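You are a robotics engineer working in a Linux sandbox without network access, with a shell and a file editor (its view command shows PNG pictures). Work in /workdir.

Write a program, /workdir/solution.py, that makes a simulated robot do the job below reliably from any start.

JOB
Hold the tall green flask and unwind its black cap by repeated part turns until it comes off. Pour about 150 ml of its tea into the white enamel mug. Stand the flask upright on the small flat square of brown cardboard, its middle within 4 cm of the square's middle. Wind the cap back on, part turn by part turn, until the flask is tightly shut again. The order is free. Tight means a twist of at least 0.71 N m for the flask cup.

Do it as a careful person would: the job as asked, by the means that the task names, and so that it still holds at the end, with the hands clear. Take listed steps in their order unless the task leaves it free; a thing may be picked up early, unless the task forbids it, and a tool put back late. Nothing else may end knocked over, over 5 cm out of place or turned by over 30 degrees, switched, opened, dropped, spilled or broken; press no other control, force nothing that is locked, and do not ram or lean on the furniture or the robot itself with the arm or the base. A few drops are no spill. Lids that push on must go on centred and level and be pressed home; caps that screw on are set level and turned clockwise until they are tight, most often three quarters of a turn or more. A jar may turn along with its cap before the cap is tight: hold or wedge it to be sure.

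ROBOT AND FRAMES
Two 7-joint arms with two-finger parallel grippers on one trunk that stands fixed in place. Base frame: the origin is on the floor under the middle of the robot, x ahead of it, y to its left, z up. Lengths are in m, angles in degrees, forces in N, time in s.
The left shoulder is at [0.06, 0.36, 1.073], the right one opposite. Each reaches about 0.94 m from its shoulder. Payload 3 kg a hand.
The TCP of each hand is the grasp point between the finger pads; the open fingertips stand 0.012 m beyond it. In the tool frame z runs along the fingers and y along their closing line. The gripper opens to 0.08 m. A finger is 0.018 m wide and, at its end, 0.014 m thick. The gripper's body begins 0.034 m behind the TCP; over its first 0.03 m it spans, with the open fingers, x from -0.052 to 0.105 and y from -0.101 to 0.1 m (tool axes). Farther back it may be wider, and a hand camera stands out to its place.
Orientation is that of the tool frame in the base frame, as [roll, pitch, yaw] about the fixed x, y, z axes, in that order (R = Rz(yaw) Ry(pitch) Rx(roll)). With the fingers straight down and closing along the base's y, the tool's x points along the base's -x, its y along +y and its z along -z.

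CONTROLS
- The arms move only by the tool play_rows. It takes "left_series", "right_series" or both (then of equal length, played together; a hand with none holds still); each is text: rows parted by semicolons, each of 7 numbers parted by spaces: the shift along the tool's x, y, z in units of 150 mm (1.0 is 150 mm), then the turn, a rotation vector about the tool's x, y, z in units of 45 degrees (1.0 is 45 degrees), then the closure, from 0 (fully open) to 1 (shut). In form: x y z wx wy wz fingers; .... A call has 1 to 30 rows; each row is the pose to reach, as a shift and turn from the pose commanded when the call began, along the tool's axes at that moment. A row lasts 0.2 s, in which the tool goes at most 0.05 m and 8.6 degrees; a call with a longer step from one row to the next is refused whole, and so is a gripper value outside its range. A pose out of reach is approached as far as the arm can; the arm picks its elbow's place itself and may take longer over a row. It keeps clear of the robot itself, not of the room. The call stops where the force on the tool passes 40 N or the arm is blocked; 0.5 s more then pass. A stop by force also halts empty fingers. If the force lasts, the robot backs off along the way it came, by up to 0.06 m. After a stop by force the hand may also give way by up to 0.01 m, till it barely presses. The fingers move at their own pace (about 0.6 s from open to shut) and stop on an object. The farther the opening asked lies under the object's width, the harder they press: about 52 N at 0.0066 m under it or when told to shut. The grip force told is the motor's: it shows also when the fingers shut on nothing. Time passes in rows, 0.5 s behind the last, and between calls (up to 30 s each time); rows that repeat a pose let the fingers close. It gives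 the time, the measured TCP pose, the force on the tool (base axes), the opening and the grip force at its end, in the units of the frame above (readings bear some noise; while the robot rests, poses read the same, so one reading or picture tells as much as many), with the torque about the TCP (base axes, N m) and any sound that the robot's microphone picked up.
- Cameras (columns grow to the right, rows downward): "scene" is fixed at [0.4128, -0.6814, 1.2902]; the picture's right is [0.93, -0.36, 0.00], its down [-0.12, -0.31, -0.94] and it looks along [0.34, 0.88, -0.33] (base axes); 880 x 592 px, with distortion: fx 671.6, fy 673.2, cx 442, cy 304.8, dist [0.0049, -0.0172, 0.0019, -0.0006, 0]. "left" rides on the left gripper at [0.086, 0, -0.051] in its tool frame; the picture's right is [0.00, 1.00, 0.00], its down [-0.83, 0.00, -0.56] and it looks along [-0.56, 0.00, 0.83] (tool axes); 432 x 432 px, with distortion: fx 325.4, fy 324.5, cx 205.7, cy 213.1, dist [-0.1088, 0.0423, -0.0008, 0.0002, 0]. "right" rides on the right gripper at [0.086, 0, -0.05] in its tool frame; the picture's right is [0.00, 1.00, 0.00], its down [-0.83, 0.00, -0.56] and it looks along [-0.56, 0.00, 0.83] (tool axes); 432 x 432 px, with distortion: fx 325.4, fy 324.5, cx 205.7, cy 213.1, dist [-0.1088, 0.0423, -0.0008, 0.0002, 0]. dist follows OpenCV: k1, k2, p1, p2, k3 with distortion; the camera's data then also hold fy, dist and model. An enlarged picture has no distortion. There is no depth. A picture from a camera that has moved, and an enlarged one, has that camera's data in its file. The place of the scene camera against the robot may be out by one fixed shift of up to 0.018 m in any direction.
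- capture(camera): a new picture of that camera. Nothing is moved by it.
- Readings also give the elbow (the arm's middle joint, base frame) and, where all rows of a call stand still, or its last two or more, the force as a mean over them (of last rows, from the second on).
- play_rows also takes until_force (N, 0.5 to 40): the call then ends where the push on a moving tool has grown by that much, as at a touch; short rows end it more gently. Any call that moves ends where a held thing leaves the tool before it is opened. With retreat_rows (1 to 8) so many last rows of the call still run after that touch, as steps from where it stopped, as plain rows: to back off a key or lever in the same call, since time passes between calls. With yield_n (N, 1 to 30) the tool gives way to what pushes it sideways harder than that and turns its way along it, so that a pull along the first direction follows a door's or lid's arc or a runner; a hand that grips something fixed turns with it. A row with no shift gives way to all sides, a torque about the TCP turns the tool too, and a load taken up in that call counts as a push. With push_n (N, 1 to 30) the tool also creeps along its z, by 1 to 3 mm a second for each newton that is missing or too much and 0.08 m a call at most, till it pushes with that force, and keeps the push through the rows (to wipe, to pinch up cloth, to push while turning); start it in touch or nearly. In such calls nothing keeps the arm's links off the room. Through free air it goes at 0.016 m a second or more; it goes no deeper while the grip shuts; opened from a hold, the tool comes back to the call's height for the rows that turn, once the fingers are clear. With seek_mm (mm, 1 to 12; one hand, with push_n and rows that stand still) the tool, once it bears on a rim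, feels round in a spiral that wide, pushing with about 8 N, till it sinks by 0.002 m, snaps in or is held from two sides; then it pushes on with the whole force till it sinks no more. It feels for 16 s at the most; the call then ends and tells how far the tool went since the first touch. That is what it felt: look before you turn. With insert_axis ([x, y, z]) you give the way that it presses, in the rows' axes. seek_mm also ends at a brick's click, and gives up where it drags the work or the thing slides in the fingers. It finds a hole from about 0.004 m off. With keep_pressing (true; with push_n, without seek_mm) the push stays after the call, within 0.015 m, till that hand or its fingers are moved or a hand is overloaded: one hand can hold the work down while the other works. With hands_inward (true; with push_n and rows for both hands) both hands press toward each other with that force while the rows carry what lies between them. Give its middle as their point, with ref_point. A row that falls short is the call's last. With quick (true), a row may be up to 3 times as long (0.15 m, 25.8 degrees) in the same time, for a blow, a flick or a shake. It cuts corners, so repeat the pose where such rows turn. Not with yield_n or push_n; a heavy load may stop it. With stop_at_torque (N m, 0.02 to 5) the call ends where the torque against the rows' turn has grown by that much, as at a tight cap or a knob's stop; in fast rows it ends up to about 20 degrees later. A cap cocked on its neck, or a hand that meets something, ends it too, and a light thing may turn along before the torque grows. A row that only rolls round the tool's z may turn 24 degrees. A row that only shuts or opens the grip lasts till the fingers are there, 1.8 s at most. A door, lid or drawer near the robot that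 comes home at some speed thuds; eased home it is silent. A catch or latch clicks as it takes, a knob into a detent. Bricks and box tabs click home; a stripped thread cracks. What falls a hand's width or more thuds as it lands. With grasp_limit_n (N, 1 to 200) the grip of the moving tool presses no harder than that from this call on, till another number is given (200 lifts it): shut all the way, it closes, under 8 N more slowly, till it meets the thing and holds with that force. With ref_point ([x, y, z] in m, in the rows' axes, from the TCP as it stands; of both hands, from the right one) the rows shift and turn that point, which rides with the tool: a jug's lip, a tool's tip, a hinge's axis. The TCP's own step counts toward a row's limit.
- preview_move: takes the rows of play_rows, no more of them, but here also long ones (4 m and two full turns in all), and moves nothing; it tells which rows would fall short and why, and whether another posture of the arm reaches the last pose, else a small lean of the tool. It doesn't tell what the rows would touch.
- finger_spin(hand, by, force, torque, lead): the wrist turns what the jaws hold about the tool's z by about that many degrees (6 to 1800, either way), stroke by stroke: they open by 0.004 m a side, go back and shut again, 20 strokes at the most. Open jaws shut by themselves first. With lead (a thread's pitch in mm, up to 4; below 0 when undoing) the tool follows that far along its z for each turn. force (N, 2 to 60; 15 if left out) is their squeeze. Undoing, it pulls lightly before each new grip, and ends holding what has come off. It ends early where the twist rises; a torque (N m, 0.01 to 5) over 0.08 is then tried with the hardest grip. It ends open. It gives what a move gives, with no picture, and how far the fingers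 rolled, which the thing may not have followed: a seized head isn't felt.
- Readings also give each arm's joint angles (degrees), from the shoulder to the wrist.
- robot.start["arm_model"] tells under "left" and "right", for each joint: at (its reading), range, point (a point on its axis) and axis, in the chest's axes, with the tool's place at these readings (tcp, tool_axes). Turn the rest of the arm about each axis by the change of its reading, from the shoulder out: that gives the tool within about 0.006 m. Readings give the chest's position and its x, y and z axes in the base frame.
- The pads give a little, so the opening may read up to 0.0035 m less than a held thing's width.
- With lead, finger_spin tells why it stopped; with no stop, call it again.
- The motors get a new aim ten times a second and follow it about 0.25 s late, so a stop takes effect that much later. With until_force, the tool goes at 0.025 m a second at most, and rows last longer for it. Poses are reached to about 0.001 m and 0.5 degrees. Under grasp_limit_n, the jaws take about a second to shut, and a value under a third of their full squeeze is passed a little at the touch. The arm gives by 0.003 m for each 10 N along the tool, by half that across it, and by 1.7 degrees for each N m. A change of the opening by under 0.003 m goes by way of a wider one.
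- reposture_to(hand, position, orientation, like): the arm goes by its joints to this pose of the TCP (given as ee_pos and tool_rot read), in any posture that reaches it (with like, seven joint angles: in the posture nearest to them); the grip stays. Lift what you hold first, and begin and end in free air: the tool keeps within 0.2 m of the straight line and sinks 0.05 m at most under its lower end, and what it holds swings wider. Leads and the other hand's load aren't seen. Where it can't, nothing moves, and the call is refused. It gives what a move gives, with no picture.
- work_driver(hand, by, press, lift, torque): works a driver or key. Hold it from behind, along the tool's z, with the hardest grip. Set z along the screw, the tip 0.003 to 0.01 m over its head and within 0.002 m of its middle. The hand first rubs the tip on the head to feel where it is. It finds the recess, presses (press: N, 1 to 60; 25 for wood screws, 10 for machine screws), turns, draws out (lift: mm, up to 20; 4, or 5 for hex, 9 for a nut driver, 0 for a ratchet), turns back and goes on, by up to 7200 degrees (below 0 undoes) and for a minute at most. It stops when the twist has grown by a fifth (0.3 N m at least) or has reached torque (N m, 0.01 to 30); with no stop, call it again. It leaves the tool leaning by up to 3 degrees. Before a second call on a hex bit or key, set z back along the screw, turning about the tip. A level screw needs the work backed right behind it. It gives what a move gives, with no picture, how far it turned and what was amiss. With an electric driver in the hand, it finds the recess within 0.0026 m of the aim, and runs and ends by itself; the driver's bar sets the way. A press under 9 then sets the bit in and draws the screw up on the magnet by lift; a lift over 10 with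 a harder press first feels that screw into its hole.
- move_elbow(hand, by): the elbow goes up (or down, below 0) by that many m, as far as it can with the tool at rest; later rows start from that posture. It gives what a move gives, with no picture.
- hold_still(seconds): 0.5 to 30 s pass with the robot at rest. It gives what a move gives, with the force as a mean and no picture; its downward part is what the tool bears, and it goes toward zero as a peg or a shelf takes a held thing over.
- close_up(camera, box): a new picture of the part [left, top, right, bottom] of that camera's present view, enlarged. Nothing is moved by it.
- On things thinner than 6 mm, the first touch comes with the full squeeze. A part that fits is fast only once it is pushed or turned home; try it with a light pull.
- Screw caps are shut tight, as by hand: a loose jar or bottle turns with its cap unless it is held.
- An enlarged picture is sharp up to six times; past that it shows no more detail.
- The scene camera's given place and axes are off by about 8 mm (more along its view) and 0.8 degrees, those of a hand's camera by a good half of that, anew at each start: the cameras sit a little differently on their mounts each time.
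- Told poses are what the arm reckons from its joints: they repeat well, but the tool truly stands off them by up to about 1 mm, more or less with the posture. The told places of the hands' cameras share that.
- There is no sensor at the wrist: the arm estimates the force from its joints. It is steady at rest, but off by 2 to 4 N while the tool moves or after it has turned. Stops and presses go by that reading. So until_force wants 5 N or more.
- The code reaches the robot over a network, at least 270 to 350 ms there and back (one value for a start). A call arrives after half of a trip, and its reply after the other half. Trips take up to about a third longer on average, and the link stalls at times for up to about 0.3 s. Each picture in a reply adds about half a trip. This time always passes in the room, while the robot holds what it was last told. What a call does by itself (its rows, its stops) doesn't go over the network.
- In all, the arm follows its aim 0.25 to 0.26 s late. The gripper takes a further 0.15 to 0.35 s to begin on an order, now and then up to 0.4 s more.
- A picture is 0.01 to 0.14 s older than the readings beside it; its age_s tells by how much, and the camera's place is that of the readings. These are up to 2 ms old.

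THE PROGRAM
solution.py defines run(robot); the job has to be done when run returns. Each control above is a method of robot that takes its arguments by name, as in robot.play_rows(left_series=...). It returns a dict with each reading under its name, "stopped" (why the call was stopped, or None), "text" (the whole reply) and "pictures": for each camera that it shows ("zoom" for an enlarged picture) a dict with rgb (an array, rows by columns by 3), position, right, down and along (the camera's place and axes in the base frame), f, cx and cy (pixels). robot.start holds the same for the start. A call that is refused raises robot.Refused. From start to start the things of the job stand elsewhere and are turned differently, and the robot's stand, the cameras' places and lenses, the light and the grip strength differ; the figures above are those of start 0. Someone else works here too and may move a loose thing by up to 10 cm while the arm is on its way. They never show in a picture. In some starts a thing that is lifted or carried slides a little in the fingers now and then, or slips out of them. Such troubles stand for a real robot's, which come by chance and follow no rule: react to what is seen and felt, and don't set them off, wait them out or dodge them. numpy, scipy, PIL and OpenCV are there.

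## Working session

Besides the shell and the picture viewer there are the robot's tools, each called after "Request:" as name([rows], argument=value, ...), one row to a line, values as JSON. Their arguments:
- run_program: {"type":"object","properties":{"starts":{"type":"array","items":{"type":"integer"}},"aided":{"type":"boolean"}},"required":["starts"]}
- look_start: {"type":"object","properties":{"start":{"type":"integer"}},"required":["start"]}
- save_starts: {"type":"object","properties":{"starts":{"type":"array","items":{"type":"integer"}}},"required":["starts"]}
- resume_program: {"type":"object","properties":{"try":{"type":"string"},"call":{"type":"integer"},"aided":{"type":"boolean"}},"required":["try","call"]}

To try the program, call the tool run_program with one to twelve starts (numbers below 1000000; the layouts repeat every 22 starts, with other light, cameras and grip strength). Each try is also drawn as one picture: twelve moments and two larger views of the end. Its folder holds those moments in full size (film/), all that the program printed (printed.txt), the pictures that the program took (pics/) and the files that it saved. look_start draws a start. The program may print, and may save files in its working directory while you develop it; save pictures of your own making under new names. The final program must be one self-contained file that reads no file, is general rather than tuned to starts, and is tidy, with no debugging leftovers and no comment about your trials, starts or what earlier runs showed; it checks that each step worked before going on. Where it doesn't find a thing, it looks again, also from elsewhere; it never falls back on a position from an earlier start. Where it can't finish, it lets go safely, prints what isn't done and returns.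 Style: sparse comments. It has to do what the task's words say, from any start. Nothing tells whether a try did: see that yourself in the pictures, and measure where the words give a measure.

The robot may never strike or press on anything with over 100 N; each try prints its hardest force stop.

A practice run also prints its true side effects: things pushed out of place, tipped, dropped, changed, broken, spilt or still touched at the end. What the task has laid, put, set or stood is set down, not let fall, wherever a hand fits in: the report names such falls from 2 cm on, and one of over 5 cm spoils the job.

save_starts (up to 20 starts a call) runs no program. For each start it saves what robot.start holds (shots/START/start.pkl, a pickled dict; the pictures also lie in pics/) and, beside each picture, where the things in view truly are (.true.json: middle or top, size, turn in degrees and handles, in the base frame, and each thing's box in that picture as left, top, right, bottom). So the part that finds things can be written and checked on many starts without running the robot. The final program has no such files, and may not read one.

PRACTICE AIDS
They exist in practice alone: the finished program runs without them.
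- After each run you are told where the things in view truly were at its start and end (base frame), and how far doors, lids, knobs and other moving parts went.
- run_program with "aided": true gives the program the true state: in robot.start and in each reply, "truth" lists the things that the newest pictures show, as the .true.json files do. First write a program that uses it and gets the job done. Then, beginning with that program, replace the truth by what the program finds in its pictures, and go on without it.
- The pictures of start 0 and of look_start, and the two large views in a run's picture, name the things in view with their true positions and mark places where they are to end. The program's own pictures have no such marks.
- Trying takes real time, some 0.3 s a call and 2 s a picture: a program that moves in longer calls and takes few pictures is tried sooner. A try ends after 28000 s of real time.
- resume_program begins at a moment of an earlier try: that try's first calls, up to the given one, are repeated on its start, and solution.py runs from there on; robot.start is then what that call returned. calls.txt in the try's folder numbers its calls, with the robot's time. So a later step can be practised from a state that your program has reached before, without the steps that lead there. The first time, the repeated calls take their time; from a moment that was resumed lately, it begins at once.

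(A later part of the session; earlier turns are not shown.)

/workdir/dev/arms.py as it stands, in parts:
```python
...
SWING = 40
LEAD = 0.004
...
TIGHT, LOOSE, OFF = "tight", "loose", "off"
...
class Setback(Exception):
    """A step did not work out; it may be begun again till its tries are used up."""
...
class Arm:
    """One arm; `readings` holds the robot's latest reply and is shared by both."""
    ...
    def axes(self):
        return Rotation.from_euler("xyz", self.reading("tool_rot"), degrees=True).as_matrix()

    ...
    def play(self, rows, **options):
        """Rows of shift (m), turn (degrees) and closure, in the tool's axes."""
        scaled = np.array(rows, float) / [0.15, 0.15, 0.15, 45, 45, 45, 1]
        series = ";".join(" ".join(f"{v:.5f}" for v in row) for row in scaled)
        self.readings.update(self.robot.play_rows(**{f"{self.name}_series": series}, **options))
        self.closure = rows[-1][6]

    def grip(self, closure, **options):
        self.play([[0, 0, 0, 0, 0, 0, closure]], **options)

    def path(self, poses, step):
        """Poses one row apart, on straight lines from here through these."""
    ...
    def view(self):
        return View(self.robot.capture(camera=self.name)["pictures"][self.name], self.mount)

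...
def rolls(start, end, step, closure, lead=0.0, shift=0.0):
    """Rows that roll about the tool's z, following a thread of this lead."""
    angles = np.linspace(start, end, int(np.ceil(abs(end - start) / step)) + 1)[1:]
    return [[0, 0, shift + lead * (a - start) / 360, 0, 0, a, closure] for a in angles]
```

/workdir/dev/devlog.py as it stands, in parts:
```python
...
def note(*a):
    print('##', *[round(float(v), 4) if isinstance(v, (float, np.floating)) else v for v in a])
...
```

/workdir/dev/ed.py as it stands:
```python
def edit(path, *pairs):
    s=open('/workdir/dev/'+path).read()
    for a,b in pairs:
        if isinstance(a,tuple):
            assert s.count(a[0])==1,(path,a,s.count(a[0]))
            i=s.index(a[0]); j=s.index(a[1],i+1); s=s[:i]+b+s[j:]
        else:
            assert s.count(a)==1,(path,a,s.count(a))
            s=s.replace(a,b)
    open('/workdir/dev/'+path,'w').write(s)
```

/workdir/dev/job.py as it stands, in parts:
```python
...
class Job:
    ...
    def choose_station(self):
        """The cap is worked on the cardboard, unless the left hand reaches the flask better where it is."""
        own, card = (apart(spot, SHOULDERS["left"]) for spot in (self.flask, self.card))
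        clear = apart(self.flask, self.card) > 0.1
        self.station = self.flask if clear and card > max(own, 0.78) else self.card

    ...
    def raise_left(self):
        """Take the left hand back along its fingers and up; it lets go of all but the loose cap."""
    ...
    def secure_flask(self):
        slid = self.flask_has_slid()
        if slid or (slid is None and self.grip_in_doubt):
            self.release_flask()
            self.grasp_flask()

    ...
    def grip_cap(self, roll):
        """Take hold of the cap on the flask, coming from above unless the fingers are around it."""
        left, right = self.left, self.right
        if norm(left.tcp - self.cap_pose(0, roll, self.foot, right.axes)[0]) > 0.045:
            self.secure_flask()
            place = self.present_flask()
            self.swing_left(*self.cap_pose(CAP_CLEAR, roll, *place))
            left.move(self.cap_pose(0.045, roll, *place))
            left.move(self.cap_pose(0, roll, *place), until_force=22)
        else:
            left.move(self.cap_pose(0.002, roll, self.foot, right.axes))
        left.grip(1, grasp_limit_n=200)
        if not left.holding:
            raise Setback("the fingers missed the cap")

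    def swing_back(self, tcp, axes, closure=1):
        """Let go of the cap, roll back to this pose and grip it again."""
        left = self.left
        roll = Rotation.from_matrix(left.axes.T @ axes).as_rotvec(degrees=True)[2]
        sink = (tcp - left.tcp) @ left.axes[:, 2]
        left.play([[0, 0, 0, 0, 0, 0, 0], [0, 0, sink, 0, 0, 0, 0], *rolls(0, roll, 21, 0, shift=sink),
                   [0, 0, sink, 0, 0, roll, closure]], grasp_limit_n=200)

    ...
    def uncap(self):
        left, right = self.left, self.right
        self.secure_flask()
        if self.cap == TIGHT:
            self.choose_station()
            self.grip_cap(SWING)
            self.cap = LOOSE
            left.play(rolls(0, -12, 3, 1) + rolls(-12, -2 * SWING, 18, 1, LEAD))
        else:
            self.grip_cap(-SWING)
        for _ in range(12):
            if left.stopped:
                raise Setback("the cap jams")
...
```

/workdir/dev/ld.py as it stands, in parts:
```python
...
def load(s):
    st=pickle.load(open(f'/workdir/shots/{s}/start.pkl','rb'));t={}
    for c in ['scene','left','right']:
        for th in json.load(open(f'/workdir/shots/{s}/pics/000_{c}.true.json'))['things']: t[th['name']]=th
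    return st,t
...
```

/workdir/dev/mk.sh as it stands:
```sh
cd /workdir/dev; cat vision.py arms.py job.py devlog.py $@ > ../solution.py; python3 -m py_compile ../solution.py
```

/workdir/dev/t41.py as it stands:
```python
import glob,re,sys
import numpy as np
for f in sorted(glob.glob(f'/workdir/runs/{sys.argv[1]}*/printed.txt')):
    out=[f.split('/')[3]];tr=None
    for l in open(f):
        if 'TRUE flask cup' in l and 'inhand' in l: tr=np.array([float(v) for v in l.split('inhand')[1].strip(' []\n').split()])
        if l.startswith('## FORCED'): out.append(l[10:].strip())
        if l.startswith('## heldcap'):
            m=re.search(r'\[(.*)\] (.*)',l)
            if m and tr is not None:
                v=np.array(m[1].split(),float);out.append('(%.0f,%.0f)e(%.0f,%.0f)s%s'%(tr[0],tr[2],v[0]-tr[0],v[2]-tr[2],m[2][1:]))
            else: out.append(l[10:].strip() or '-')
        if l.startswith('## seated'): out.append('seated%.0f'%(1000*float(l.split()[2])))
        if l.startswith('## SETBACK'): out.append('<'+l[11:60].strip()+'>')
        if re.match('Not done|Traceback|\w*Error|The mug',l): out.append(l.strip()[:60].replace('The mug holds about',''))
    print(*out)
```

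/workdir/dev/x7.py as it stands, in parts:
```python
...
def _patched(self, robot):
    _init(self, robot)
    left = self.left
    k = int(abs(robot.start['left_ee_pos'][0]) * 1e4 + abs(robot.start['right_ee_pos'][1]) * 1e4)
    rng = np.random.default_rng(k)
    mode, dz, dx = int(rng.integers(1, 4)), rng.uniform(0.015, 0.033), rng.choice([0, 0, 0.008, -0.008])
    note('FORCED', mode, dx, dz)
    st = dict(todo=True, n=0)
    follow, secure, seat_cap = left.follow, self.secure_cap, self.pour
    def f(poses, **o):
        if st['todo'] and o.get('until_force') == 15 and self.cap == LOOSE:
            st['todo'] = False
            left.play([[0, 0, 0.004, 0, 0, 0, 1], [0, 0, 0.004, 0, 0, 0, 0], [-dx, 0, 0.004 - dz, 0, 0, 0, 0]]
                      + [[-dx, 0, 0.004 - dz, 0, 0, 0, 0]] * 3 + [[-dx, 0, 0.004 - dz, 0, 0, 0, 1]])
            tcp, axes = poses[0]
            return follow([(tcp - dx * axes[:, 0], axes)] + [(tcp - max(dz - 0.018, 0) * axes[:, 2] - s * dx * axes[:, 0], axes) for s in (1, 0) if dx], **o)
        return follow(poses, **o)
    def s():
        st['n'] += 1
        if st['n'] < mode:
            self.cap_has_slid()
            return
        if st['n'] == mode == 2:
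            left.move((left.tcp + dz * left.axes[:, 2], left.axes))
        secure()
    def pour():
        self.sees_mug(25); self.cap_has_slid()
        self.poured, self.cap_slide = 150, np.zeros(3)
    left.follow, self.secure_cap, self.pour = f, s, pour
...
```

```bash
cd /workdir; f() { grep -E "^[0-9]+ .* L t|TRUE flask cup|TRUE vacuum|STOPPED|## (seat|pull|STEP|SETB|heldcap)" runs/$1/printed.txt | sed -E 's/ q\[.*//; s/ T\[[^]]*\]//; s/play_ro //; s/      TRUE (flask|vacuum)/ /' | cut -c1-130; }; f 049_start10 | grep -m1 -B12 -A22 "SETBACK"; echo ======; f 049_start32 | grep -m1 -B30 -A3 "SETBACK"; for r in 042 043 044 045; do cat runs/${r}_*/printed.txt | grep -c "## seated 0.0[45]"; done
```

```text
## pull 0.0053
42  L t75.4 [0.6567,-0.0595,1.0753] [-179.6,-0.1,102.1] F[-1.1,-1.9,1.7] gap 0.0708 53
  flask [0.655, -0.053, 0.931] -35.0 1 inhand [-20.3   0.2   4.6]
  cup [0.655, -0.051, 1.04] 1.0 1 inhand [ 8.6  0.4 35.3]
43 {'until_force': 15} L t77.0 [0.6581,-0.0586,1.0805] [-179.8,-0.1,102.2] F[-2.5,1.0,-2.9] gap 0.0666 51
      STOPPED stopped in row 1 (left hand): the force on the tool changed by as much as was asked; the commanded pose now lies on 
  flask [0.656, -0.052, 0.934] -35.0 1 inhand [-20.5  -0.2   4.9]
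  cup [0.656, -0.051, 1.043] 1.0 1 inhand [ 7.8 -0.3 37.5]
44 {'until_force': 15} L t78.7 [0.6565,-0.0574,1.0779] [179.9,0.3,102.2] F[0.9,0.2,1.1] gap 0.0666 52
      STOPPED stopped in row 2 (left hand): the force on the tool changed by as much as was asked; the commanded pose now lies on 
  flask [0.655, -0.052, 0.931] -35.0 1 inhand [-20.8  -0.1   4.5]
  cup [0.655, -0.05, 1.04] 1.0 1 inhand [ 7.7  0.  37.9]
## SETBACK uncap the cap does not come clear of the neck
45  L t80.1 [0.6567,-0.0587,1.0764] [-179.6,-0.2,102.2] F[-0.1,0.9,0.4] gap 0.0800 0
  cup [0.655, -0.05, 1.04] 0.0 1 
46  L t81.9 [0.6451,-0.0497,1.1609] [-179.6,-0.2,102.2] F[1.2,-0.9,-1.0] gap 0.0800 0
47  L t82.9 [0.645,-0.0496,1.161] [-179.6,-0.2,102.2] F[0.5,-0.6,-0.7] gap 0.0800 0
  cup [0.654, -0.05, 1.04] 0.0 1 
48 repostu  L t85.2 [0.5918,0.2503,1.2371] [-179.9,0.2,-179.8] F[-0.8,0.2,-0.8] gap 0.0800 0
## STEP uncap [ 0.7786 -0.0209  0.8   ] [ 0.804 -0.14   0.879] [ 0.656 -0.052  0.804]
      STOPPED stopped in row 2 (right hand): the force on the tool changed by as much as was asked; the commanded pose now lies on
  cup [0.655, -0.05, 1.04] 0.0 1 
  flask [0.657, -0.056, 0.931] -33.0 1 
  cup [0.656, -0.055, 1.04] 3.0 1 
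  flask [0.653, -0.059, 0.93] -42.0 0 
  cup [0.653, -0.059, 1.04] -6.0 0 
      STOPPED stopped in row 4 (right hand): the force on the tool changed by as much as was asked; the commanded pose now lies on
  flask [0.653, -0.058, 0.93] -42.0 0 inhand [-17.   -0.5   6.1]
  cup [0.653, -0.058, 1.039] -6.0 0 
62  L t103.9 [0.6535,-0.0585,1.1307] [179.8,-0.3,101.3] F[1.0,-0.1,-2.7] gap 0.0800 0
  flask [0.653, -0.059, 0.93] -42.0 0 inhand [-17.   -0.    5.4]
  cup [0.653, -0.059, 1.039] -6.0 0 
63  L t105.2 [0.6526,-0.0584,1.092] [-179.8,0.3,101.5] F[1.8,0.0,-0.5] gap 0.0800 0
  cup [0.653, -0.058, 1.039] -6.0 0 
64 {'until_force': 22} L t107.8 [0.654,-0.0586,1.0461] [179.7,-0.3,101.5] F[-2.5,1.3,-0.9] gap 0.0800 0
======
  cup [0.759, 0.082, 1.126] -104.0 40 inhand [ 0.4  0.7 40. ]
## heldcap [ 2.1  0.5 38.8] 0.89
## STEP seat_cap [ 0.779 -0.022  0.8  ] [ 0.7971 -0.1352  0.8796] [ 0.654 -0.048  0.804]
      STOPPED stopped in row 4 (right hand): the force on the tool changed by as much as was asked; the commanded pose now lies on
  flask [0.655, -0.047, 0.93] -35.0 0 inhand [-20.2  -0.2   6. ]
49  L t92.1 [0.6963,0.0308,1.1282] [-179.9,-0.4,101.7] F[0.4,2.0,1.0] gap 0.0667 54
  flask [0.654, -0.048, 0.93] -35.0 0 inhand [-20.1  -0.1   5.4]
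  cup [0.697, 0.032, 1.087] 6.0 0 inhand [ 0.7  1.  41.2]
## heldcap [ 1.7  1.4 41. ] 0.85
51  L t95.0 [0.6559,-0.0495,1.1616] [180.0,-0.3,102.2] F[1.5,1.9,0.6] gap 0.0667 54
  cup [0.656, -0.048, 1.121] 6.0 0 inhand [ 1.2  0.4 40.6]
52  L t96.1 [0.6543,-0.0508,1.161] [180.0,0.2,101.6] F[1.0,2.9,-0.3] gap 0.0667 53
  cup [0.655, -0.05, 1.12] 6.0 0 inhand [ 0.8  0.8 41. ]
53 {'until_force': 8} L t99.1 [0.6542,-0.0511,1.1293] [-179.9,-0.3,101.6] F[0.4,-1.4,0.4] gap 0.0667 53
      STOPPED stopped in row 10 (left hand): the force on the tool changed by as much as was asked; the commanded pose now lies on
  cup [0.654, -0.048, 1.089] 6.0 3 inhand [ 2.9  0.5 40.3]
## seated 0.0489
54 {'push_n': 6,'seek_mm': 6,'insert_axis': [-0.003490651415223778,0.005235931932136532,0.9999801999887294]} L t120.8 [0.6524,-0.0
  flask [0.653, -0.05, 0.93] -35.0 1 inhand [-20.3  -0.4   6.1]
  cup [0.653, -0.052, 1.04] 5.0 1 inhand [ 0.9  0.7 40.4]
55 {'until_force': 8} L t121.8 [0.652,-0.0531,1.0804] [179.7,0.0,101.7] F[4.4,5.3,9.3] gap 0.0667 53
## seated 0.0
56  L t123.3 [0.6496,-0.0553,1.0761] [-179.6,-0.3,101.8] F[-0.2,3.1,4.0] gap 0.0800 0
  flask [0.654, -0.048, 0.93] -35.0 0 inhand [-20.3   0.1   6. ]
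  cup [0.654, -0.049, 1.04] 4.0 0 
## STEP tighten [ 0.779 -0.022  0.8  ] [ 0.7971 -0.1352  0.8796] [ 0.654 -0.048  0.804]
57  L t124.7 [0.6549,-0.0531,1.0734] [177.0,1.2,101.9] F[0.0,3.3,1.6] gap 0.0800 0
      STOPPED stopped in row 1 (left hand): the force on the tool passed its limit at 45 N (the readings are from after the stop);
  flask [0.656, -0.047, 0.931] -35.0 1 inhand [-19.7   0.3   5. ]
  cup [0.658, -0.045, 1.04] 4.0 1 
## SETBACK tighten the left arm stopped short (stopped in row 1 (left hand): the force on the tool passed its limit at 45 N (the r
58  L t126.4 [0.653,-0.0518,1.1574] [177.7,1.2,102.0] F[0.9,5.1,0.0] gap 0.0800 0
  flask [0.657, -0.048, 0.931] -35.0 1 inhand [-19.3   0.5   5.1]
  cup [0.659, -0.047, 1.04] 4.0 1 
4
2
2
2
```

```bash
cd /workdir; f() { grep -E "^[0-9]+ .* L t|TRUE flask cup|TRUE vacuum|STOPPED|TEXT.*(hear|sound)|## (seat|pull|STEP|SETB|heldcap)" runs/$1/printed.txt | sed -E 's/ q\[.*//; s/ T\[[^]]*\]//; s/play_ro //; s/      TRUE (flask|vacuum)/ /' | cut -c1-130; }; f 049_start10 | grep -A22 "^64 "; grep -E "^(5[1-7]) " runs/049_start32/printed.txt | sed -E 's/\{[^}]*\}//' | cut -c1-220; grep -A1 "^54 " runs/049_start32/printed.txt | tail -1
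```

```text
64 {'until_force': 22} L t107.8 [0.654,-0.0586,1.0461] [179.7,-0.3,101.5] F[-2.5,1.3,-0.9] gap 0.0800 0
65 {'grasp_limit_n': 200} L t109.9 [0.6539,-0.0586,1.0458] [179.8,-0.3,101.5] F[-2.7,0.9,0.0] gap 0.0725 53
  cup [0.654, -0.058, 1.039] -6.0 0 inhand [0.5 0.2 6.8]
66  L t111.1 [0.6539,-0.0584,1.0465] [179.9,-0.4,101.5] F[-1.9,1.3,-11.2] gap 0.0725 53
  flask [0.653, -0.058, 0.931] -42.0 0 inhand [-16.7  -0.8   5.8]
  cup [0.654, -0.058, 1.04] -6.0 0 inhand [0.3 0.2 6.5]
## pull 0.0007
67  L t115.7 [0.6544,-0.0514,1.0487] [-179.9,-1.1,100.9] F[-11.5,20.3,5.6] gap 0.0580 52
  flask [0.66, -0.068, 0.932] -35.0 6 inhand [-16.3  -0.3  11.3]
  cup [0.66, -0.08, 1.041] 7.0 6 inhand [-29.3   0.1   7.1]
68  L t116.9 [0.6547,-0.0518,1.0529] [-179.9,-0.8,101.7] F[-10.5,18.3,0.6] gap 0.0563 44
  flask [0.66, -0.067, 0.932] -35.0 7 inhand [-16.3  -0.6  11.3]
  cup [0.661, -0.082, 1.045] 9.0 8 inhand [-31.    0.1   7.5]
## pull 0.0042
69 {'until_force': 15} L t119.9 [0.655,-0.0591,1.1003] [-179.8,-0.4,101.5] F[-0.2,-0.2,1.9] gap 0.0000 40
      STOPPED stopped in row 3 (left hand): the held thing left the tool; the commanded pose is now the measured one
      TEXT heard: thud | stopped in row 3 (left hand): the held thing left the tool; the commanded pose is now the measured one
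  flask [0.655, -0.054, 0.931] -35.0 3 inhand [-16.2  -1.2  10.4]
  cup [0.762, -0.296, 0.85] -31.0 41 inhand [-255.2   58.5  248.3]
  cup [0.788, -0.412, 0.848] 42.0 134 inhand [-374.1   60.8  249.5]
## seat [ 0.2385 -0.0172  0.0174]
## heldcap
## STEP fetch_cap [ 0.6526 -0.0581  0.8   ] [ 0.804 -0.14   0.879] [ 0.656 -0.052  0.804]
51 play_ro  L t95.0 [0.6559,-0.0495,1.1616] [180.0,-0.3,102.2] F[1.5,1.9,0.6] T[-0.36,0.32,0.27] gap 0.0667 54 q[29,36,10,53,-6,92,-41] | R F[0.5,0.4,-4.2] T[-0.18,-0.05,0.11] 0.0728
52 play_ro  L t96.1 [0.6543,-0.0508,1.161] [180.0,0.2,101.6] F[1.0,2.9,-0.3] T[-0.45,0.09,0.17] gap 0.0667 53 q[29,36,10,54,-6,90,-41] | R F[1.0,0.6,-4.7] T[-0.27,-0.09,0.08] 0.0728
53 play_ro  L t99.1 [0.6542,-0.0511,1.1293] [-179.9,-0.3,101.6] F[0.4,-1.4,0.4] T[0.49,0.03,0.08] gap 0.0667 53 q[28,34,10,61,-6,86,-41] | R F[0.0,0.6,-4.5] T[-0.32,0.02,0.06] 0.0728
54 play_ro  L t120.8 [0.6524,-0.0532,1.0804] [179.8,-0.2,101.2] F[3.5,1.3,6.8] T[0.79,-0.14,-0.08] gap 0.0667 53 q[28,34,11,70,-6,77,-41] | R F[-3.4,-6.0,-4.3] T[0.09,-0.21,0.16] 0.0728
55 play_ro  L t121.8 [0.652,-0.0531,1.0804] [179.7,0.0,101.7] F[4.4,5.3,9.3] T[0.05,-0.42,-0.27] gap 0.0667 53 q[28,33,10,70,-6,77,-40] | R F[-4.7,-5.3,-4.5] T[0.16,-0.21,0.01] 0.0728
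56 play_ro  L t123.3 [0.6496,-0.0553,1.0761] [-179.6,-0.3,101.8] F[-0.2,3.1,4.0] T[-0.16,-0.38,0.15] gap 0.0800 0 q[28,34,11,70,-6,77,-40] | R F[-2.4,-1.0,-4.9] T[-0.15,-0.12,-0.17] 0.0728
57 play_ro  L t124.7 [0.6549,-0.0531,1.0734] [177.0,1.2,101.9] F[0.0,3.3,1.6] T[-0.33,-0.32,0.07] gap 0.0800 0 q[28,32,10,75,-7,72,-40] | R F[-0.2,0.6,-2.8] T[-0.15,-0.02,0.07] 0.0728
      TEXT the left tool went since the first touch: [-0.0024, -0.0021, -0.001]
```

```bash
cd /workdir/dev; grep -E "^(6[4-7]) " ../runs/049_start10/printed.txt | sed -E 's/\{[^}]*\}//' | cut -c1-220; grep -A1 -E "^67 " ../runs/049_start10/printed.txt | tail -1 | cut -c1-200; cat > x8.py <<'E'
def _run(robot):
    readings = dict(robot.start)
    left = Arm.__new__(Arm); left.robot, left.name, left.readings, left.closure, left.mount = robot, 'left', readings, 1, np.zeros(6)
    left.play([[0, 0, 0.005, 0, 0, 0, 1], [0, 0, 0.005, 0, 0, 0, 0]] + rolls(0, 2 * SWING, 20, 0, shift=0.005) + [[0, 0, 0.005, 0, 0, 2 * SWING, 1]])
    left.view()
    for i in range(4):
        left.play(rolls(0, -20, 20, 1, LEAD))
    left.view()
E
sh mk.sh x8.py
```

```text
64 play_ro  L t107.8 [0.654,-0.0586,1.0461] [179.7,-0.3,101.5] F[-2.5,1.3,-0.9] T[-0.16,-0.34,-0.02] gap 0.0800 0 q[25,35,15,72,-9,73,-39] | R F[0.0,1.0,1.7] T[0.14,0.24,-0.12] 0.0718
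65 play_ro  L t109.9 [0.6539,-0.0586,1.0458] [179.8,-0.3,101.5] F[-2.7,0.9,0.0] T[0.02,-0.24,0.03] gap 0.0725 53 q[25,36,15,72,-9,74,-39] | R F[1.0,1.0,1.4] T[0.0,0.34,-0.28] 0.0718
66 play_ro  L t111.1 [0.6539,-0.0584,1.0465] [179.9,-0.4,101.5] F[-1.9,1.3,-11.2] T[-0.12,-0.23,0.06] gap 0.0725 53 q[25,35,15,72,-9,74,-39] | R F[0.6,1.3,3.8] T[0.07,0.37,-0.21] 0.0718
67 play_ro  L t115.7 [0.6544,-0.0514,1.0487] [-179.9,-1.1,100.9] F[-11.5,20.3,5.6] T[0.02,-0.18,-0.56] gap 0.0580 52 q[24,35,15,72,-10,75,-40] | R F[8.8,-20.0,7.0] T[0.86,0.97,-0.12] 0.0731
      TRUE vacuum flask [0.66, -0.068, 0.932] -35.0 6 inhand [-16.3  -0.3  11.3]
```

Request:
resume_program(try="049_start10", call=66, aided=true)

```text
start 10: the program ran to its end; ended at 121 s after 7 calls; force stops 0; side effects: flask is still touched; flask/cap is still touched; picture: runs/050_start10/film.png
truly, at the start (base frame, m): vacuum flask middle [0.779, -0.022, 0.926], turned -38.0 degrees; enamel mug middle [0.813, -0.135, 0.841], turned 0.0 degrees; cardboard scrap middle [0.654, -0.049, 0.802], turned -16.0 degrees; flask cup middle [0.779, -0.022, 1.032], turned -38.0 degrees; kitchen scale tare button middle [0.674, 0.325, 0.819], slid to -0.0 (shut 0.0, open 0.002)
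truly, at the end (base frame, m): vacuum flask middle [0.654, -0.06, 0.932], turned 9.0 degrees; enamel mug middle [0.813, -0.135, 0.841], turned 0.0 degrees; cardboard scrap middle [0.658, -0.042, 0.802], turned -14.0 degrees; flask cup middle [0.656, -0.071, 1.041], turned 51.0 degrees; lot card middle [0.86, -0.2, 0.8], turned -90.0 degrees; open plastic bag middle [0.777, 0.167, 0.824]; rubber stamp middle [0.98, -0.245, 0.839], turned -90.0 degrees; kitchen scale tare button middle [0.674, 0.325, 0.819], slid to -0.0 (shut 0.0, open 0.002); clipboard middle [1.07, -0.04, 0.809], turned 0.0 degrees
truly, parts that move: kitchen scale tare button slides from 0 (shut) to 2 (open) mm: -0 at the start, -0 to -0 on the way, -0 at the end; middle top drawer slides from 0 (shut) to 330 (open) mm: 0 at the start, 0 to 0 on the way, 0 at the end; right top drawer slides from 0 (shut) to 330 (open) mm: 0 at the start, 0 to 0 on the way, 0 at the end
```

```bash
cd /workdir; grep -vE "TRUE (grey|lot|kitchen|open|enamel|rubber|right|middle|ink|clip)" runs/050*/printed.txt | cut -c1-200 | head -40
```

```text
      TRUE vacuum flask [0.653, -0.058, 0.931] -42.0 0 inhand [-17.   -0.7   5.7]
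      TRUE cardboard scrap [0.654, -0.045, 0.802] -15.0 0 
      TRUE flask cup [0.654, -0.058, 1.04] -6.0 0 inhand [0.3 0.3 6.4]
1 play_ro  L t114.9 [0.654,-0.0581,1.0459] [-179.6,-0.2,21.3] F[0.4,-0.3,-1.1] T[-0.28,0.11,0.04] gap 0.0716 52 q[16,38,27,72,-17,75,-115] | R F[0.1,0.9,3.2] T[0.16,0.22,-0.17] 0.0718
      TRUE vacuum flask [0.652, -0.059, 0.93] -42.0 0 inhand [-16.9  -0.4   5.3]
      TRUE flask cup [0.652, -0.059, 1.039] -6.0 0 inhand [-2.2  0.2  6.9]
2 capture {'camera': 'left'}
      TRUE cardboard scrap [0.653, -0.045, 0.802] -15.0 0 
3 play_ro  L t116.4 [0.6526,-0.0583,1.0459] [-179.5,-0.2,36.7] F[-3.8,3.6,-2.4] T[-0.3,0.11,-2.73] gap 0.0716 53 q[18,37,25,72,-16,75,-100] | R F[1.7,-3.2,2.8] T[0.12,0.18,2.5] 0.0725
      TRUE vacuum flask [0.651, -0.059, 0.93] -33.0 0 inhand [-17.3   0.1   6.7]
      TRUE cardboard scrap [0.654, -0.045, 0.802] -15.0 0 
      TRUE flask cup [0.651, -0.059, 1.04] 9.0 0 inhand [-1.7 -0.3  5.9]
4 play_ro  L t117.4 [0.6569,-0.0538,1.0471] [-179.7,-1.1,57.8] F[2.6,11.7,0.1] T[0.18,-0.05,-2.2] gap 0.0714 52 q[20,36,22,72,-14,75,-81] | R F[-6.3,-12.4,6.0] T[0.5,0.04,2.12] 0.0733
      TRUE vacuum flask [0.651, -0.06, 0.931] -29.0 2 inhand [-16.1  -0.7  10.2]
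      TRUE cardboard scrap [0.654, -0.044, 0.802] -15.0 1 
      TRUE flask cup [0.65, -0.064, 1.04] 13.0 2 inhand [-12.4  -0.4   6.9]
5 play_ro  L t119.3 [0.6569,-0.0527,1.0486] [179.8,-1.4,79.7] F[2.7,13.4,2.2] T[0.21,-0.11,-1.32] gap 0.0714 51 q[22,36,18,72,-12,75,-60] | R F[-3.4,-14.1,6.9] T[0.26,0.45,0.91] 0.0718
      TRUE vacuum flask [0.656, -0.058, 0.932] -11.0 5 inhand [-15.8  -0.6  15.1]
      TRUE cardboard scrap [0.656, -0.042, 0.802] -14.0 0 
      TRUE flask cup [0.654, -0.067, 1.041] 31.0 5 inhand [-14.8  -0.3   7.2]
6 play_ro  L t120.3 [0.6533,-0.0571,1.0487] [179.8,-0.6,99.9] F[-5.7,7.2,1.5] T[-0.16,-0.02,-0.8] gap 0.0714 51 q[25,35,15,72,-10,74,-40] | R F[2.9,-6.6,4.2] T[0.28,1.14,0.73] 0.0727
      TRUE vacuum flask [0.654, -0.06, 0.932] 9.0 6 inhand [-15.7  -0.8   8.7]
      TRUE cardboard scrap [0.657, -0.042, 0.802] -14.0 0 
      TRUE flask cup [0.656, -0.071, 1.041] 51.0 6 inhand [-14.2   0.2   7.6]
7 capture {'camera': 'left'}
      TRUE cardboard scrap [0.658, -0.042, 0.802] -14.0 0 
                                                                                                                                                                                                        
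```

```bash
cd /workdir/dev; cat > x8.py <<'E'
def _run(robot):
    readings = dict(robot.start)
    left = Arm.__new__(Arm); left.robot, left.name, left.readings, left.closure, left.mount = robot, 'left', readings, 1, np.zeros(6)
    def pull():
        seat = left.tcp
        left.play([[0, 0, -0.005, 0, 0, 0, 1]] * 2)
        note('pull', (seat - left.tcp) @ left.axes[:, 2])
        left.play([[0, 0, 0.005, 0, 0, 0, 1]])
    left.play([[0, 0, 0.005, 0, 0, 0, 1]])
    left.play(rolls(0, 40, 10, 1, LEAD), stop_at_torque=0.5)
    left.play([[0, 0, 0, 0, 0, 0, 0]] + rolls(0, 40, 20, 0) + [[0, 0, 0, 0, 0, 40, 1]])
    left.play(rolls(0, -80, 8, 1, LEAD), stop_at_torque=0.5)
    pull()
E
sh mk.sh x8.py; cd ..; grep -E "^[0-9]+ .* L t" runs/049_start10/printed.txt | sed -n 3,16p | sed -E 's/\{[^}]*\}//; s/ q\[[^]]*\]//' | cut -c1-170
```

```text
30 play_ro  L t45.5 [0.6555,-0.0512,1.0419] [-179.6,0.1,22.2] F[-1.1,-0.9,0.3] T[0.04,-0.08,0.02] gap 0.0800 0 | R F[-0.9,-0.8,-4.0] T[-0.21,-0.01,-0.04] 0.0729
31 play_ro  L t47.4 [0.6556,-0.0516,1.0424] [-179.8,0.0,22.1] F[0.4,-0.9,0.8] T[0.12,-0.22,-0.13] gap 0.0725 53 | R F[-3.1,0.7,-4.9] T[-0.1,-0.14,0.14] 0.0729
32 play_ro  L t49.8 [0.6547,-0.0514,1.0431] [-179.5,0.1,102.1] F[-3.4,1.3,-0.2] T[0.03,-0.01,-0.17] gap 0.0725 53 | R F[1.1,-0.9,-6.3] T[0.08,0.01,-0.2] 0.0729
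33 play_ro  L t51.0 [0.6548,-0.0514,1.0446] [-179.6,-0.1,102.1] F[-2.3,1.4,-6.9] T[0.17,-0.2,-0.27] gap 0.0725 53 | R F[-0.3,-0.6,-0.6] T[0.07,0.14,-0.3] 0.0729
34 play_ro  L t55.0 [0.6552,-0.0515,1.0437] [-179.6,0.1,102.5] F[-4.7,2.0,0.2] T[0.26,-0.18,-0.27] gap 0.0718 53 | R F[1.7,-0.5,-4.3] T[0.0,0.13,-0.22] 0.0729
35 play_ro  L t56.2 [0.6547,-0.0514,1.0452] [-179.8,0.0,102.3] F[-3.3,2.3,-8.4] T[0.23,-0.02,-0.25] gap 0.0718 53 | R F[1.0,-0.8,1.2] T[0.0,0.05,-0.31] 0.0727
36 play_ro  L t60.5 [0.6547,-0.0511,1.0448] [-179.4,0.3,102.2] F[-3.0,0.4,0.4] T[0.42,0.16,-0.21] gap 0.0714 53 | R F[1.6,-0.3,-6.4] T[0.12,-0.08,-0.13] 0.0727
37 play_ro  L t61.7 [0.6552,-0.0511,1.0467] [-179.5,0.1,102.1] F[-4.7,1.7,-6.4] T[0.17,-0.09,-0.12] gap 0.0714 53 | R F[2.2,-0.5,-3.2] T[0.12,-0.03,-0.16] 0.0727
38 play_ro  L t65.5 [0.6555,-0.0519,1.0456] [-179.4,0.0,102.2] F[-2.9,0.2,-0.8] T[0.16,-0.26,-0.12] gap 0.0720 52 | R F[2.4,0.7,-5.1] T[0.14,-0.13,-0.18] 0.0727
39 play_ro  L t66.7 [0.655,-0.0514,1.0471] [-179.6,0.0,102.1] F[-2.5,0.6,-8.6] T[0.27,-0.33,-0.12] gap 0.0720 53 | R F[1.5,0.1,-0.5] T[0.08,-0.04,-0.27] 0.0727
40 play_ro  L t70.8 [0.655,-0.0517,1.0463] [-179.6,-0.1,102.2] F[-4.2,0.9,0.2] T[0.39,-0.17,-0.37] gap 0.0729 54 | R F[0.8,-0.6,-4.0] T[-0.16,0.14,-0.27] 0.0727
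41 play_ro  L t72.0 [0.655,-0.0517,1.0516] [-179.6,-0.1,102.2] F[-2.9,0.8,-1.7] T[0.34,-0.16,-0.13] gap 0.0727 53 | R F[0.3,-1.5,-3.8] T[-0.16,-0.02,-0.21] 0.0727
42 play_ro  L t75.4 [0.6567,-0.0595,1.0753] [-179.6,-0.1,102.1] F[-1.1,-1.9,1.7] T[0.27,-0.33,-0.11] gap 0.0708 53 | R F[-1.2,0.2,-2.9] T[-0.45,0.01,-0.22] 0.0727
43 play_ro  L t77.0 [0.6581,-0.0586,1.0805] [-179.8,-0.1,102.2] F[-2.5,1.0,-2.9] T[-0.08,-0.16,0.1] gap 0.0666 51 | R F[-0.5,-0.4,-5.1] T[-0.09,0.08,-0.28] 0.0727
```

Request:
resume_program(try="049_start10", call=66, aided=true)

```text
start 10: the program ran to its end; ended at 122 s after 6 calls; force stops 0; side effects: flask is still touched; flask/cap is still touched; picture: runs/051_start10/film.png
truly, at the start (base frame, m): vacuum flask middle [0.779, -0.022, 0.926], turned -38.0 degrees; enamel mug middle [0.813, -0.135, 0.841], turned 0.0 degrees; cardboard scrap middle [0.654, -0.049, 0.802], turned -16.0 degrees; flask cup middle [0.779, -0.022, 1.032], turned -38.0 degrees; kitchen scale tare button middle [0.674, 0.325, 0.819], slid to -0.0 (shut 0.0, open 0.002)
truly, at the end (base frame, m): vacuum flask middle [0.654, -0.059, 0.93], turned -42.0 degrees; enamel mug middle [0.813, -0.135, 0.841], turned 0.0 degrees; cardboard scrap middle [0.654, -0.044, 0.802], turned -15.0 degrees; flask cup middle [0.654, -0.059, 1.04], turned 34.0 degrees; open plastic bag middle [0.777, 0.167, 0.824]; lot card middle [0.86, -0.2, 0.8], turned -90.0 degrees; middle top drawer middle [0.784, 0.04, 0.664], slid to 0.0 (shut 0.0, open 0.33); rubber stamp middle [0.98, -0.245, 0.839], turned -90.0 degrees; kitchen scale tare button middle [0.674, 0.325, 0.819], slid to -0.0 (shut 0.0, open 0.002); clipboard middle [1.07, -0.04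, 0.809], turned 0.0 degrees
truly, parts that move: kitchen scale tare button slides from 0 (shut) to 2 (open) mm: -0 at the start, -0 to -0 on the way, -0 at the end; middle top drawer slides from 0 (shut) to 330 (open) mm: 0 at the start, 0 to 0 on the way, 0 at the end
```

```bash
cd /workdir; grep -vE "TRUE (grey|lot|kitchen|open|enamel|rubber|right|middle|ink|clip|card)" runs/051*/printed.txt | sed -E 's/ q\[[^]]*\]//' | cut -c1-200 | head -40
```

```text
      TRUE vacuum flask [0.653, -0.058, 0.931] -42.0 0 inhand [-17.   -0.7   5.7]
      TRUE flask cup [0.654, -0.058, 1.04] -6.0 0 inhand [0.3 0.3 6.4]
1 play_ro  L t112.2 [0.6536,-0.0586,1.046] [179.8,-0.3,101.5] F[-2.7,1.0,-0.9] T[-0.13,0.11,0.14] gap 0.0725 52 | R F[1.5,0.8,2.2] T[0.05,0.32,-0.21] 0.0718
      TRUE vacuum flask [0.653, -0.059, 0.93] -42.0 0 inhand [-17.   -0.3   5.2]
2 play_ro {'stop_at_torque': 0.5} L t113.8 [0.6538,-0.0589,1.0451] [179.9,-0.3,61.4] F[-1.0,0.1,-0.7] T[-0.05,-0.03,-0.03] gap 0.0725 53 | R F[3.2,0.7,2.1] T[0.18,0.26,-0.14] 0.0718
      TRUE vacuum flask [0.654, -0.059, 0.93] -42.0 0 inhand [-16.9   0.5   5.6]
      TRUE flask cup [0.654, -0.059, 1.039] -46.0 0 inhand [-0.   0.2  6.1]
3 play_ro  L t116.9 [0.6536,-0.0586,1.045] [-179.6,-0.4,21.3] F[-0.2,1.4,0.4] T[-0.23,-0.11,-0.12] gap 0.0731 54 | R F[0.6,1.7,2.2] T[0.06,0.3,-0.23] 0.0718
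      TRUE vacuum flask [0.653, -0.059, 0.93] -42.0 0 inhand [-16.9  -0.1   5.4]
      TRUE flask cup [0.653, -0.059, 1.039] -46.0 0 inhand [-0.7  0.2  6. ]
4 play_ro {'stop_at_torque': 0.5} L t120.1 [0.6539,-0.0583,1.0457] [-179.9,-0.2,101.4] F[-2.2,0.4,0.5] T[0.16,0.09,-0.16] gap 0.0731 53 | R F[3.0,0.4,1.3] T[0.18,0.27,-0.15] 0.0718
      TRUE vacuum flask [0.654, -0.059, 0.93] -42.0 0 inhand [-16.9   0.4   5.6]
      TRUE flask cup [0.654, -0.059, 1.04] 34.0 0 inhand [-0.7 -0.   5.7]
5 play_ro  L t121.3 [0.6537,-0.0588,1.0511] [180.0,-0.2,101.3] F[0.3,-0.2,-0.9] T[0.23,0.13,-0.26] gap 0.0731 53 | R F[1.4,1.4,1.7] T[0.19,0.23,-0.21] 0.0718
      TRUE vacuum flask [0.653, -0.058, 0.93] -42.0 0 inhand [-16.9  -0.6   6.1]
      TRUE flask cup [0.654, -0.059, 1.045] 34.0 0 inhand [-0.3  0.3  6.1]
## pull 0.0054
6 play_ro  L t122.3 [0.6536,-0.0587,1.0457] [-179.8,-0.1,101.2] F[-1.3,-1.6,-0.2] T[0.18,0.01,0.01] gap 0.0731 53 | R F[2.9,0.4,0.5] T[0.2,0.27,-0.17] 0.0718
      TRUE vacuum flask [0.654, -0.059, 0.93] -42.0 0 inhand [-16.9   0.4   5.6]
      TRUE flask cup [0.654, -0.059, 1.04] 34.0 0 inhand [-0.4  0.4  5.7]
                                                                                                                                                                                                        
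```

```bash
cd /workdir/dev; python3 - <<'E'
from ed import edit
edit('job.py',
('''self.foot, right.axes)[0]) > 0.045:
            self.secure_flask()''','''self.foot, right.axes)[0]) > 0.018:
            self.raise_left()
            self.secure_flask()'''),
(('''        if self.cap == TIGHT:
            self.choose_station()''','''            left.play([[0, 0, 0.005, 0, 0, 0, 1], [0'''),
'''        resumed = self.cap == LOOSE
        if resumed:
            self.grip_cap(-SWING)
        else:
            self.choose_station()
            self.grip_cap(SWING)
            self.cap = LOOSE
            left.play(rolls(0, -12, 3, 1) + rolls(-12, -2 * SWING, 18, 1, LEAD))
        for stroke in range(12):
            if left.stopped or not left.holding:
                raise Setback("the cap jams")
            seat, axes = left.tcp, left.axes
            left.play([[0, 0, -0.005, 0, 0, 0, 1]] * 2)
            note('pull', (seat - left.tcp) @ left.axes[:, 2])
            if (seat - left.tcp) @ left.axes[:, 2] > 0.0033:
                break
            if resumed and not stroke:
                # A thread that has only just taken jams unless it is first wound in a little.
                left.play(rolls(0, SWING, 10, 1, shift=0.005), stop_at_torque=0.4, grasp_limit_n=18)
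                self.swing_back(seat, axes)
                continue
'''))
s=open('x7.py').read()
s=s.replace('''    left.follow, self.secure_cap''','''    lower = self.lower_cap
    def lower_cap():
        lower()
        if not self.filled and k % 2:
            note('FORCED catch')
            self.grip_cap(-SWING); left.play(rolls(0, 5, 3, 1), push_n=5); left.grip(0)
    self.lower_cap = lower_cap
    left.follow, self.secure_cap''')
open('x7.py','w').write(s)
E
sed -i "s/re.match('Not done/re.match(r'Not done/; s/^        if l.startswith('## seated')/        if l.startswith('## pull'): out.append('p%.0f'%(1000*float(l.split()[2])))\n&/" t41.py
sh mk.sh x7.py; python3 - <<'E'
import sys; sys.path.insert(0,'/workdir/dev')
from ld import *
for s in range(40):
    st,_=load(s)
    k=int(abs(st['left_ee_pos'][0])*1e4+abs(st['right_ee_pos'][1])*1e4);rng=np.random.default_rng(k)
    m=int(rng.integers(1,4))
    if k%2 and m<3: print(s,end=' ')
E
```

```text
0 4 8 9 10 12 13 15 17 19 20 29 30 38 39 
```

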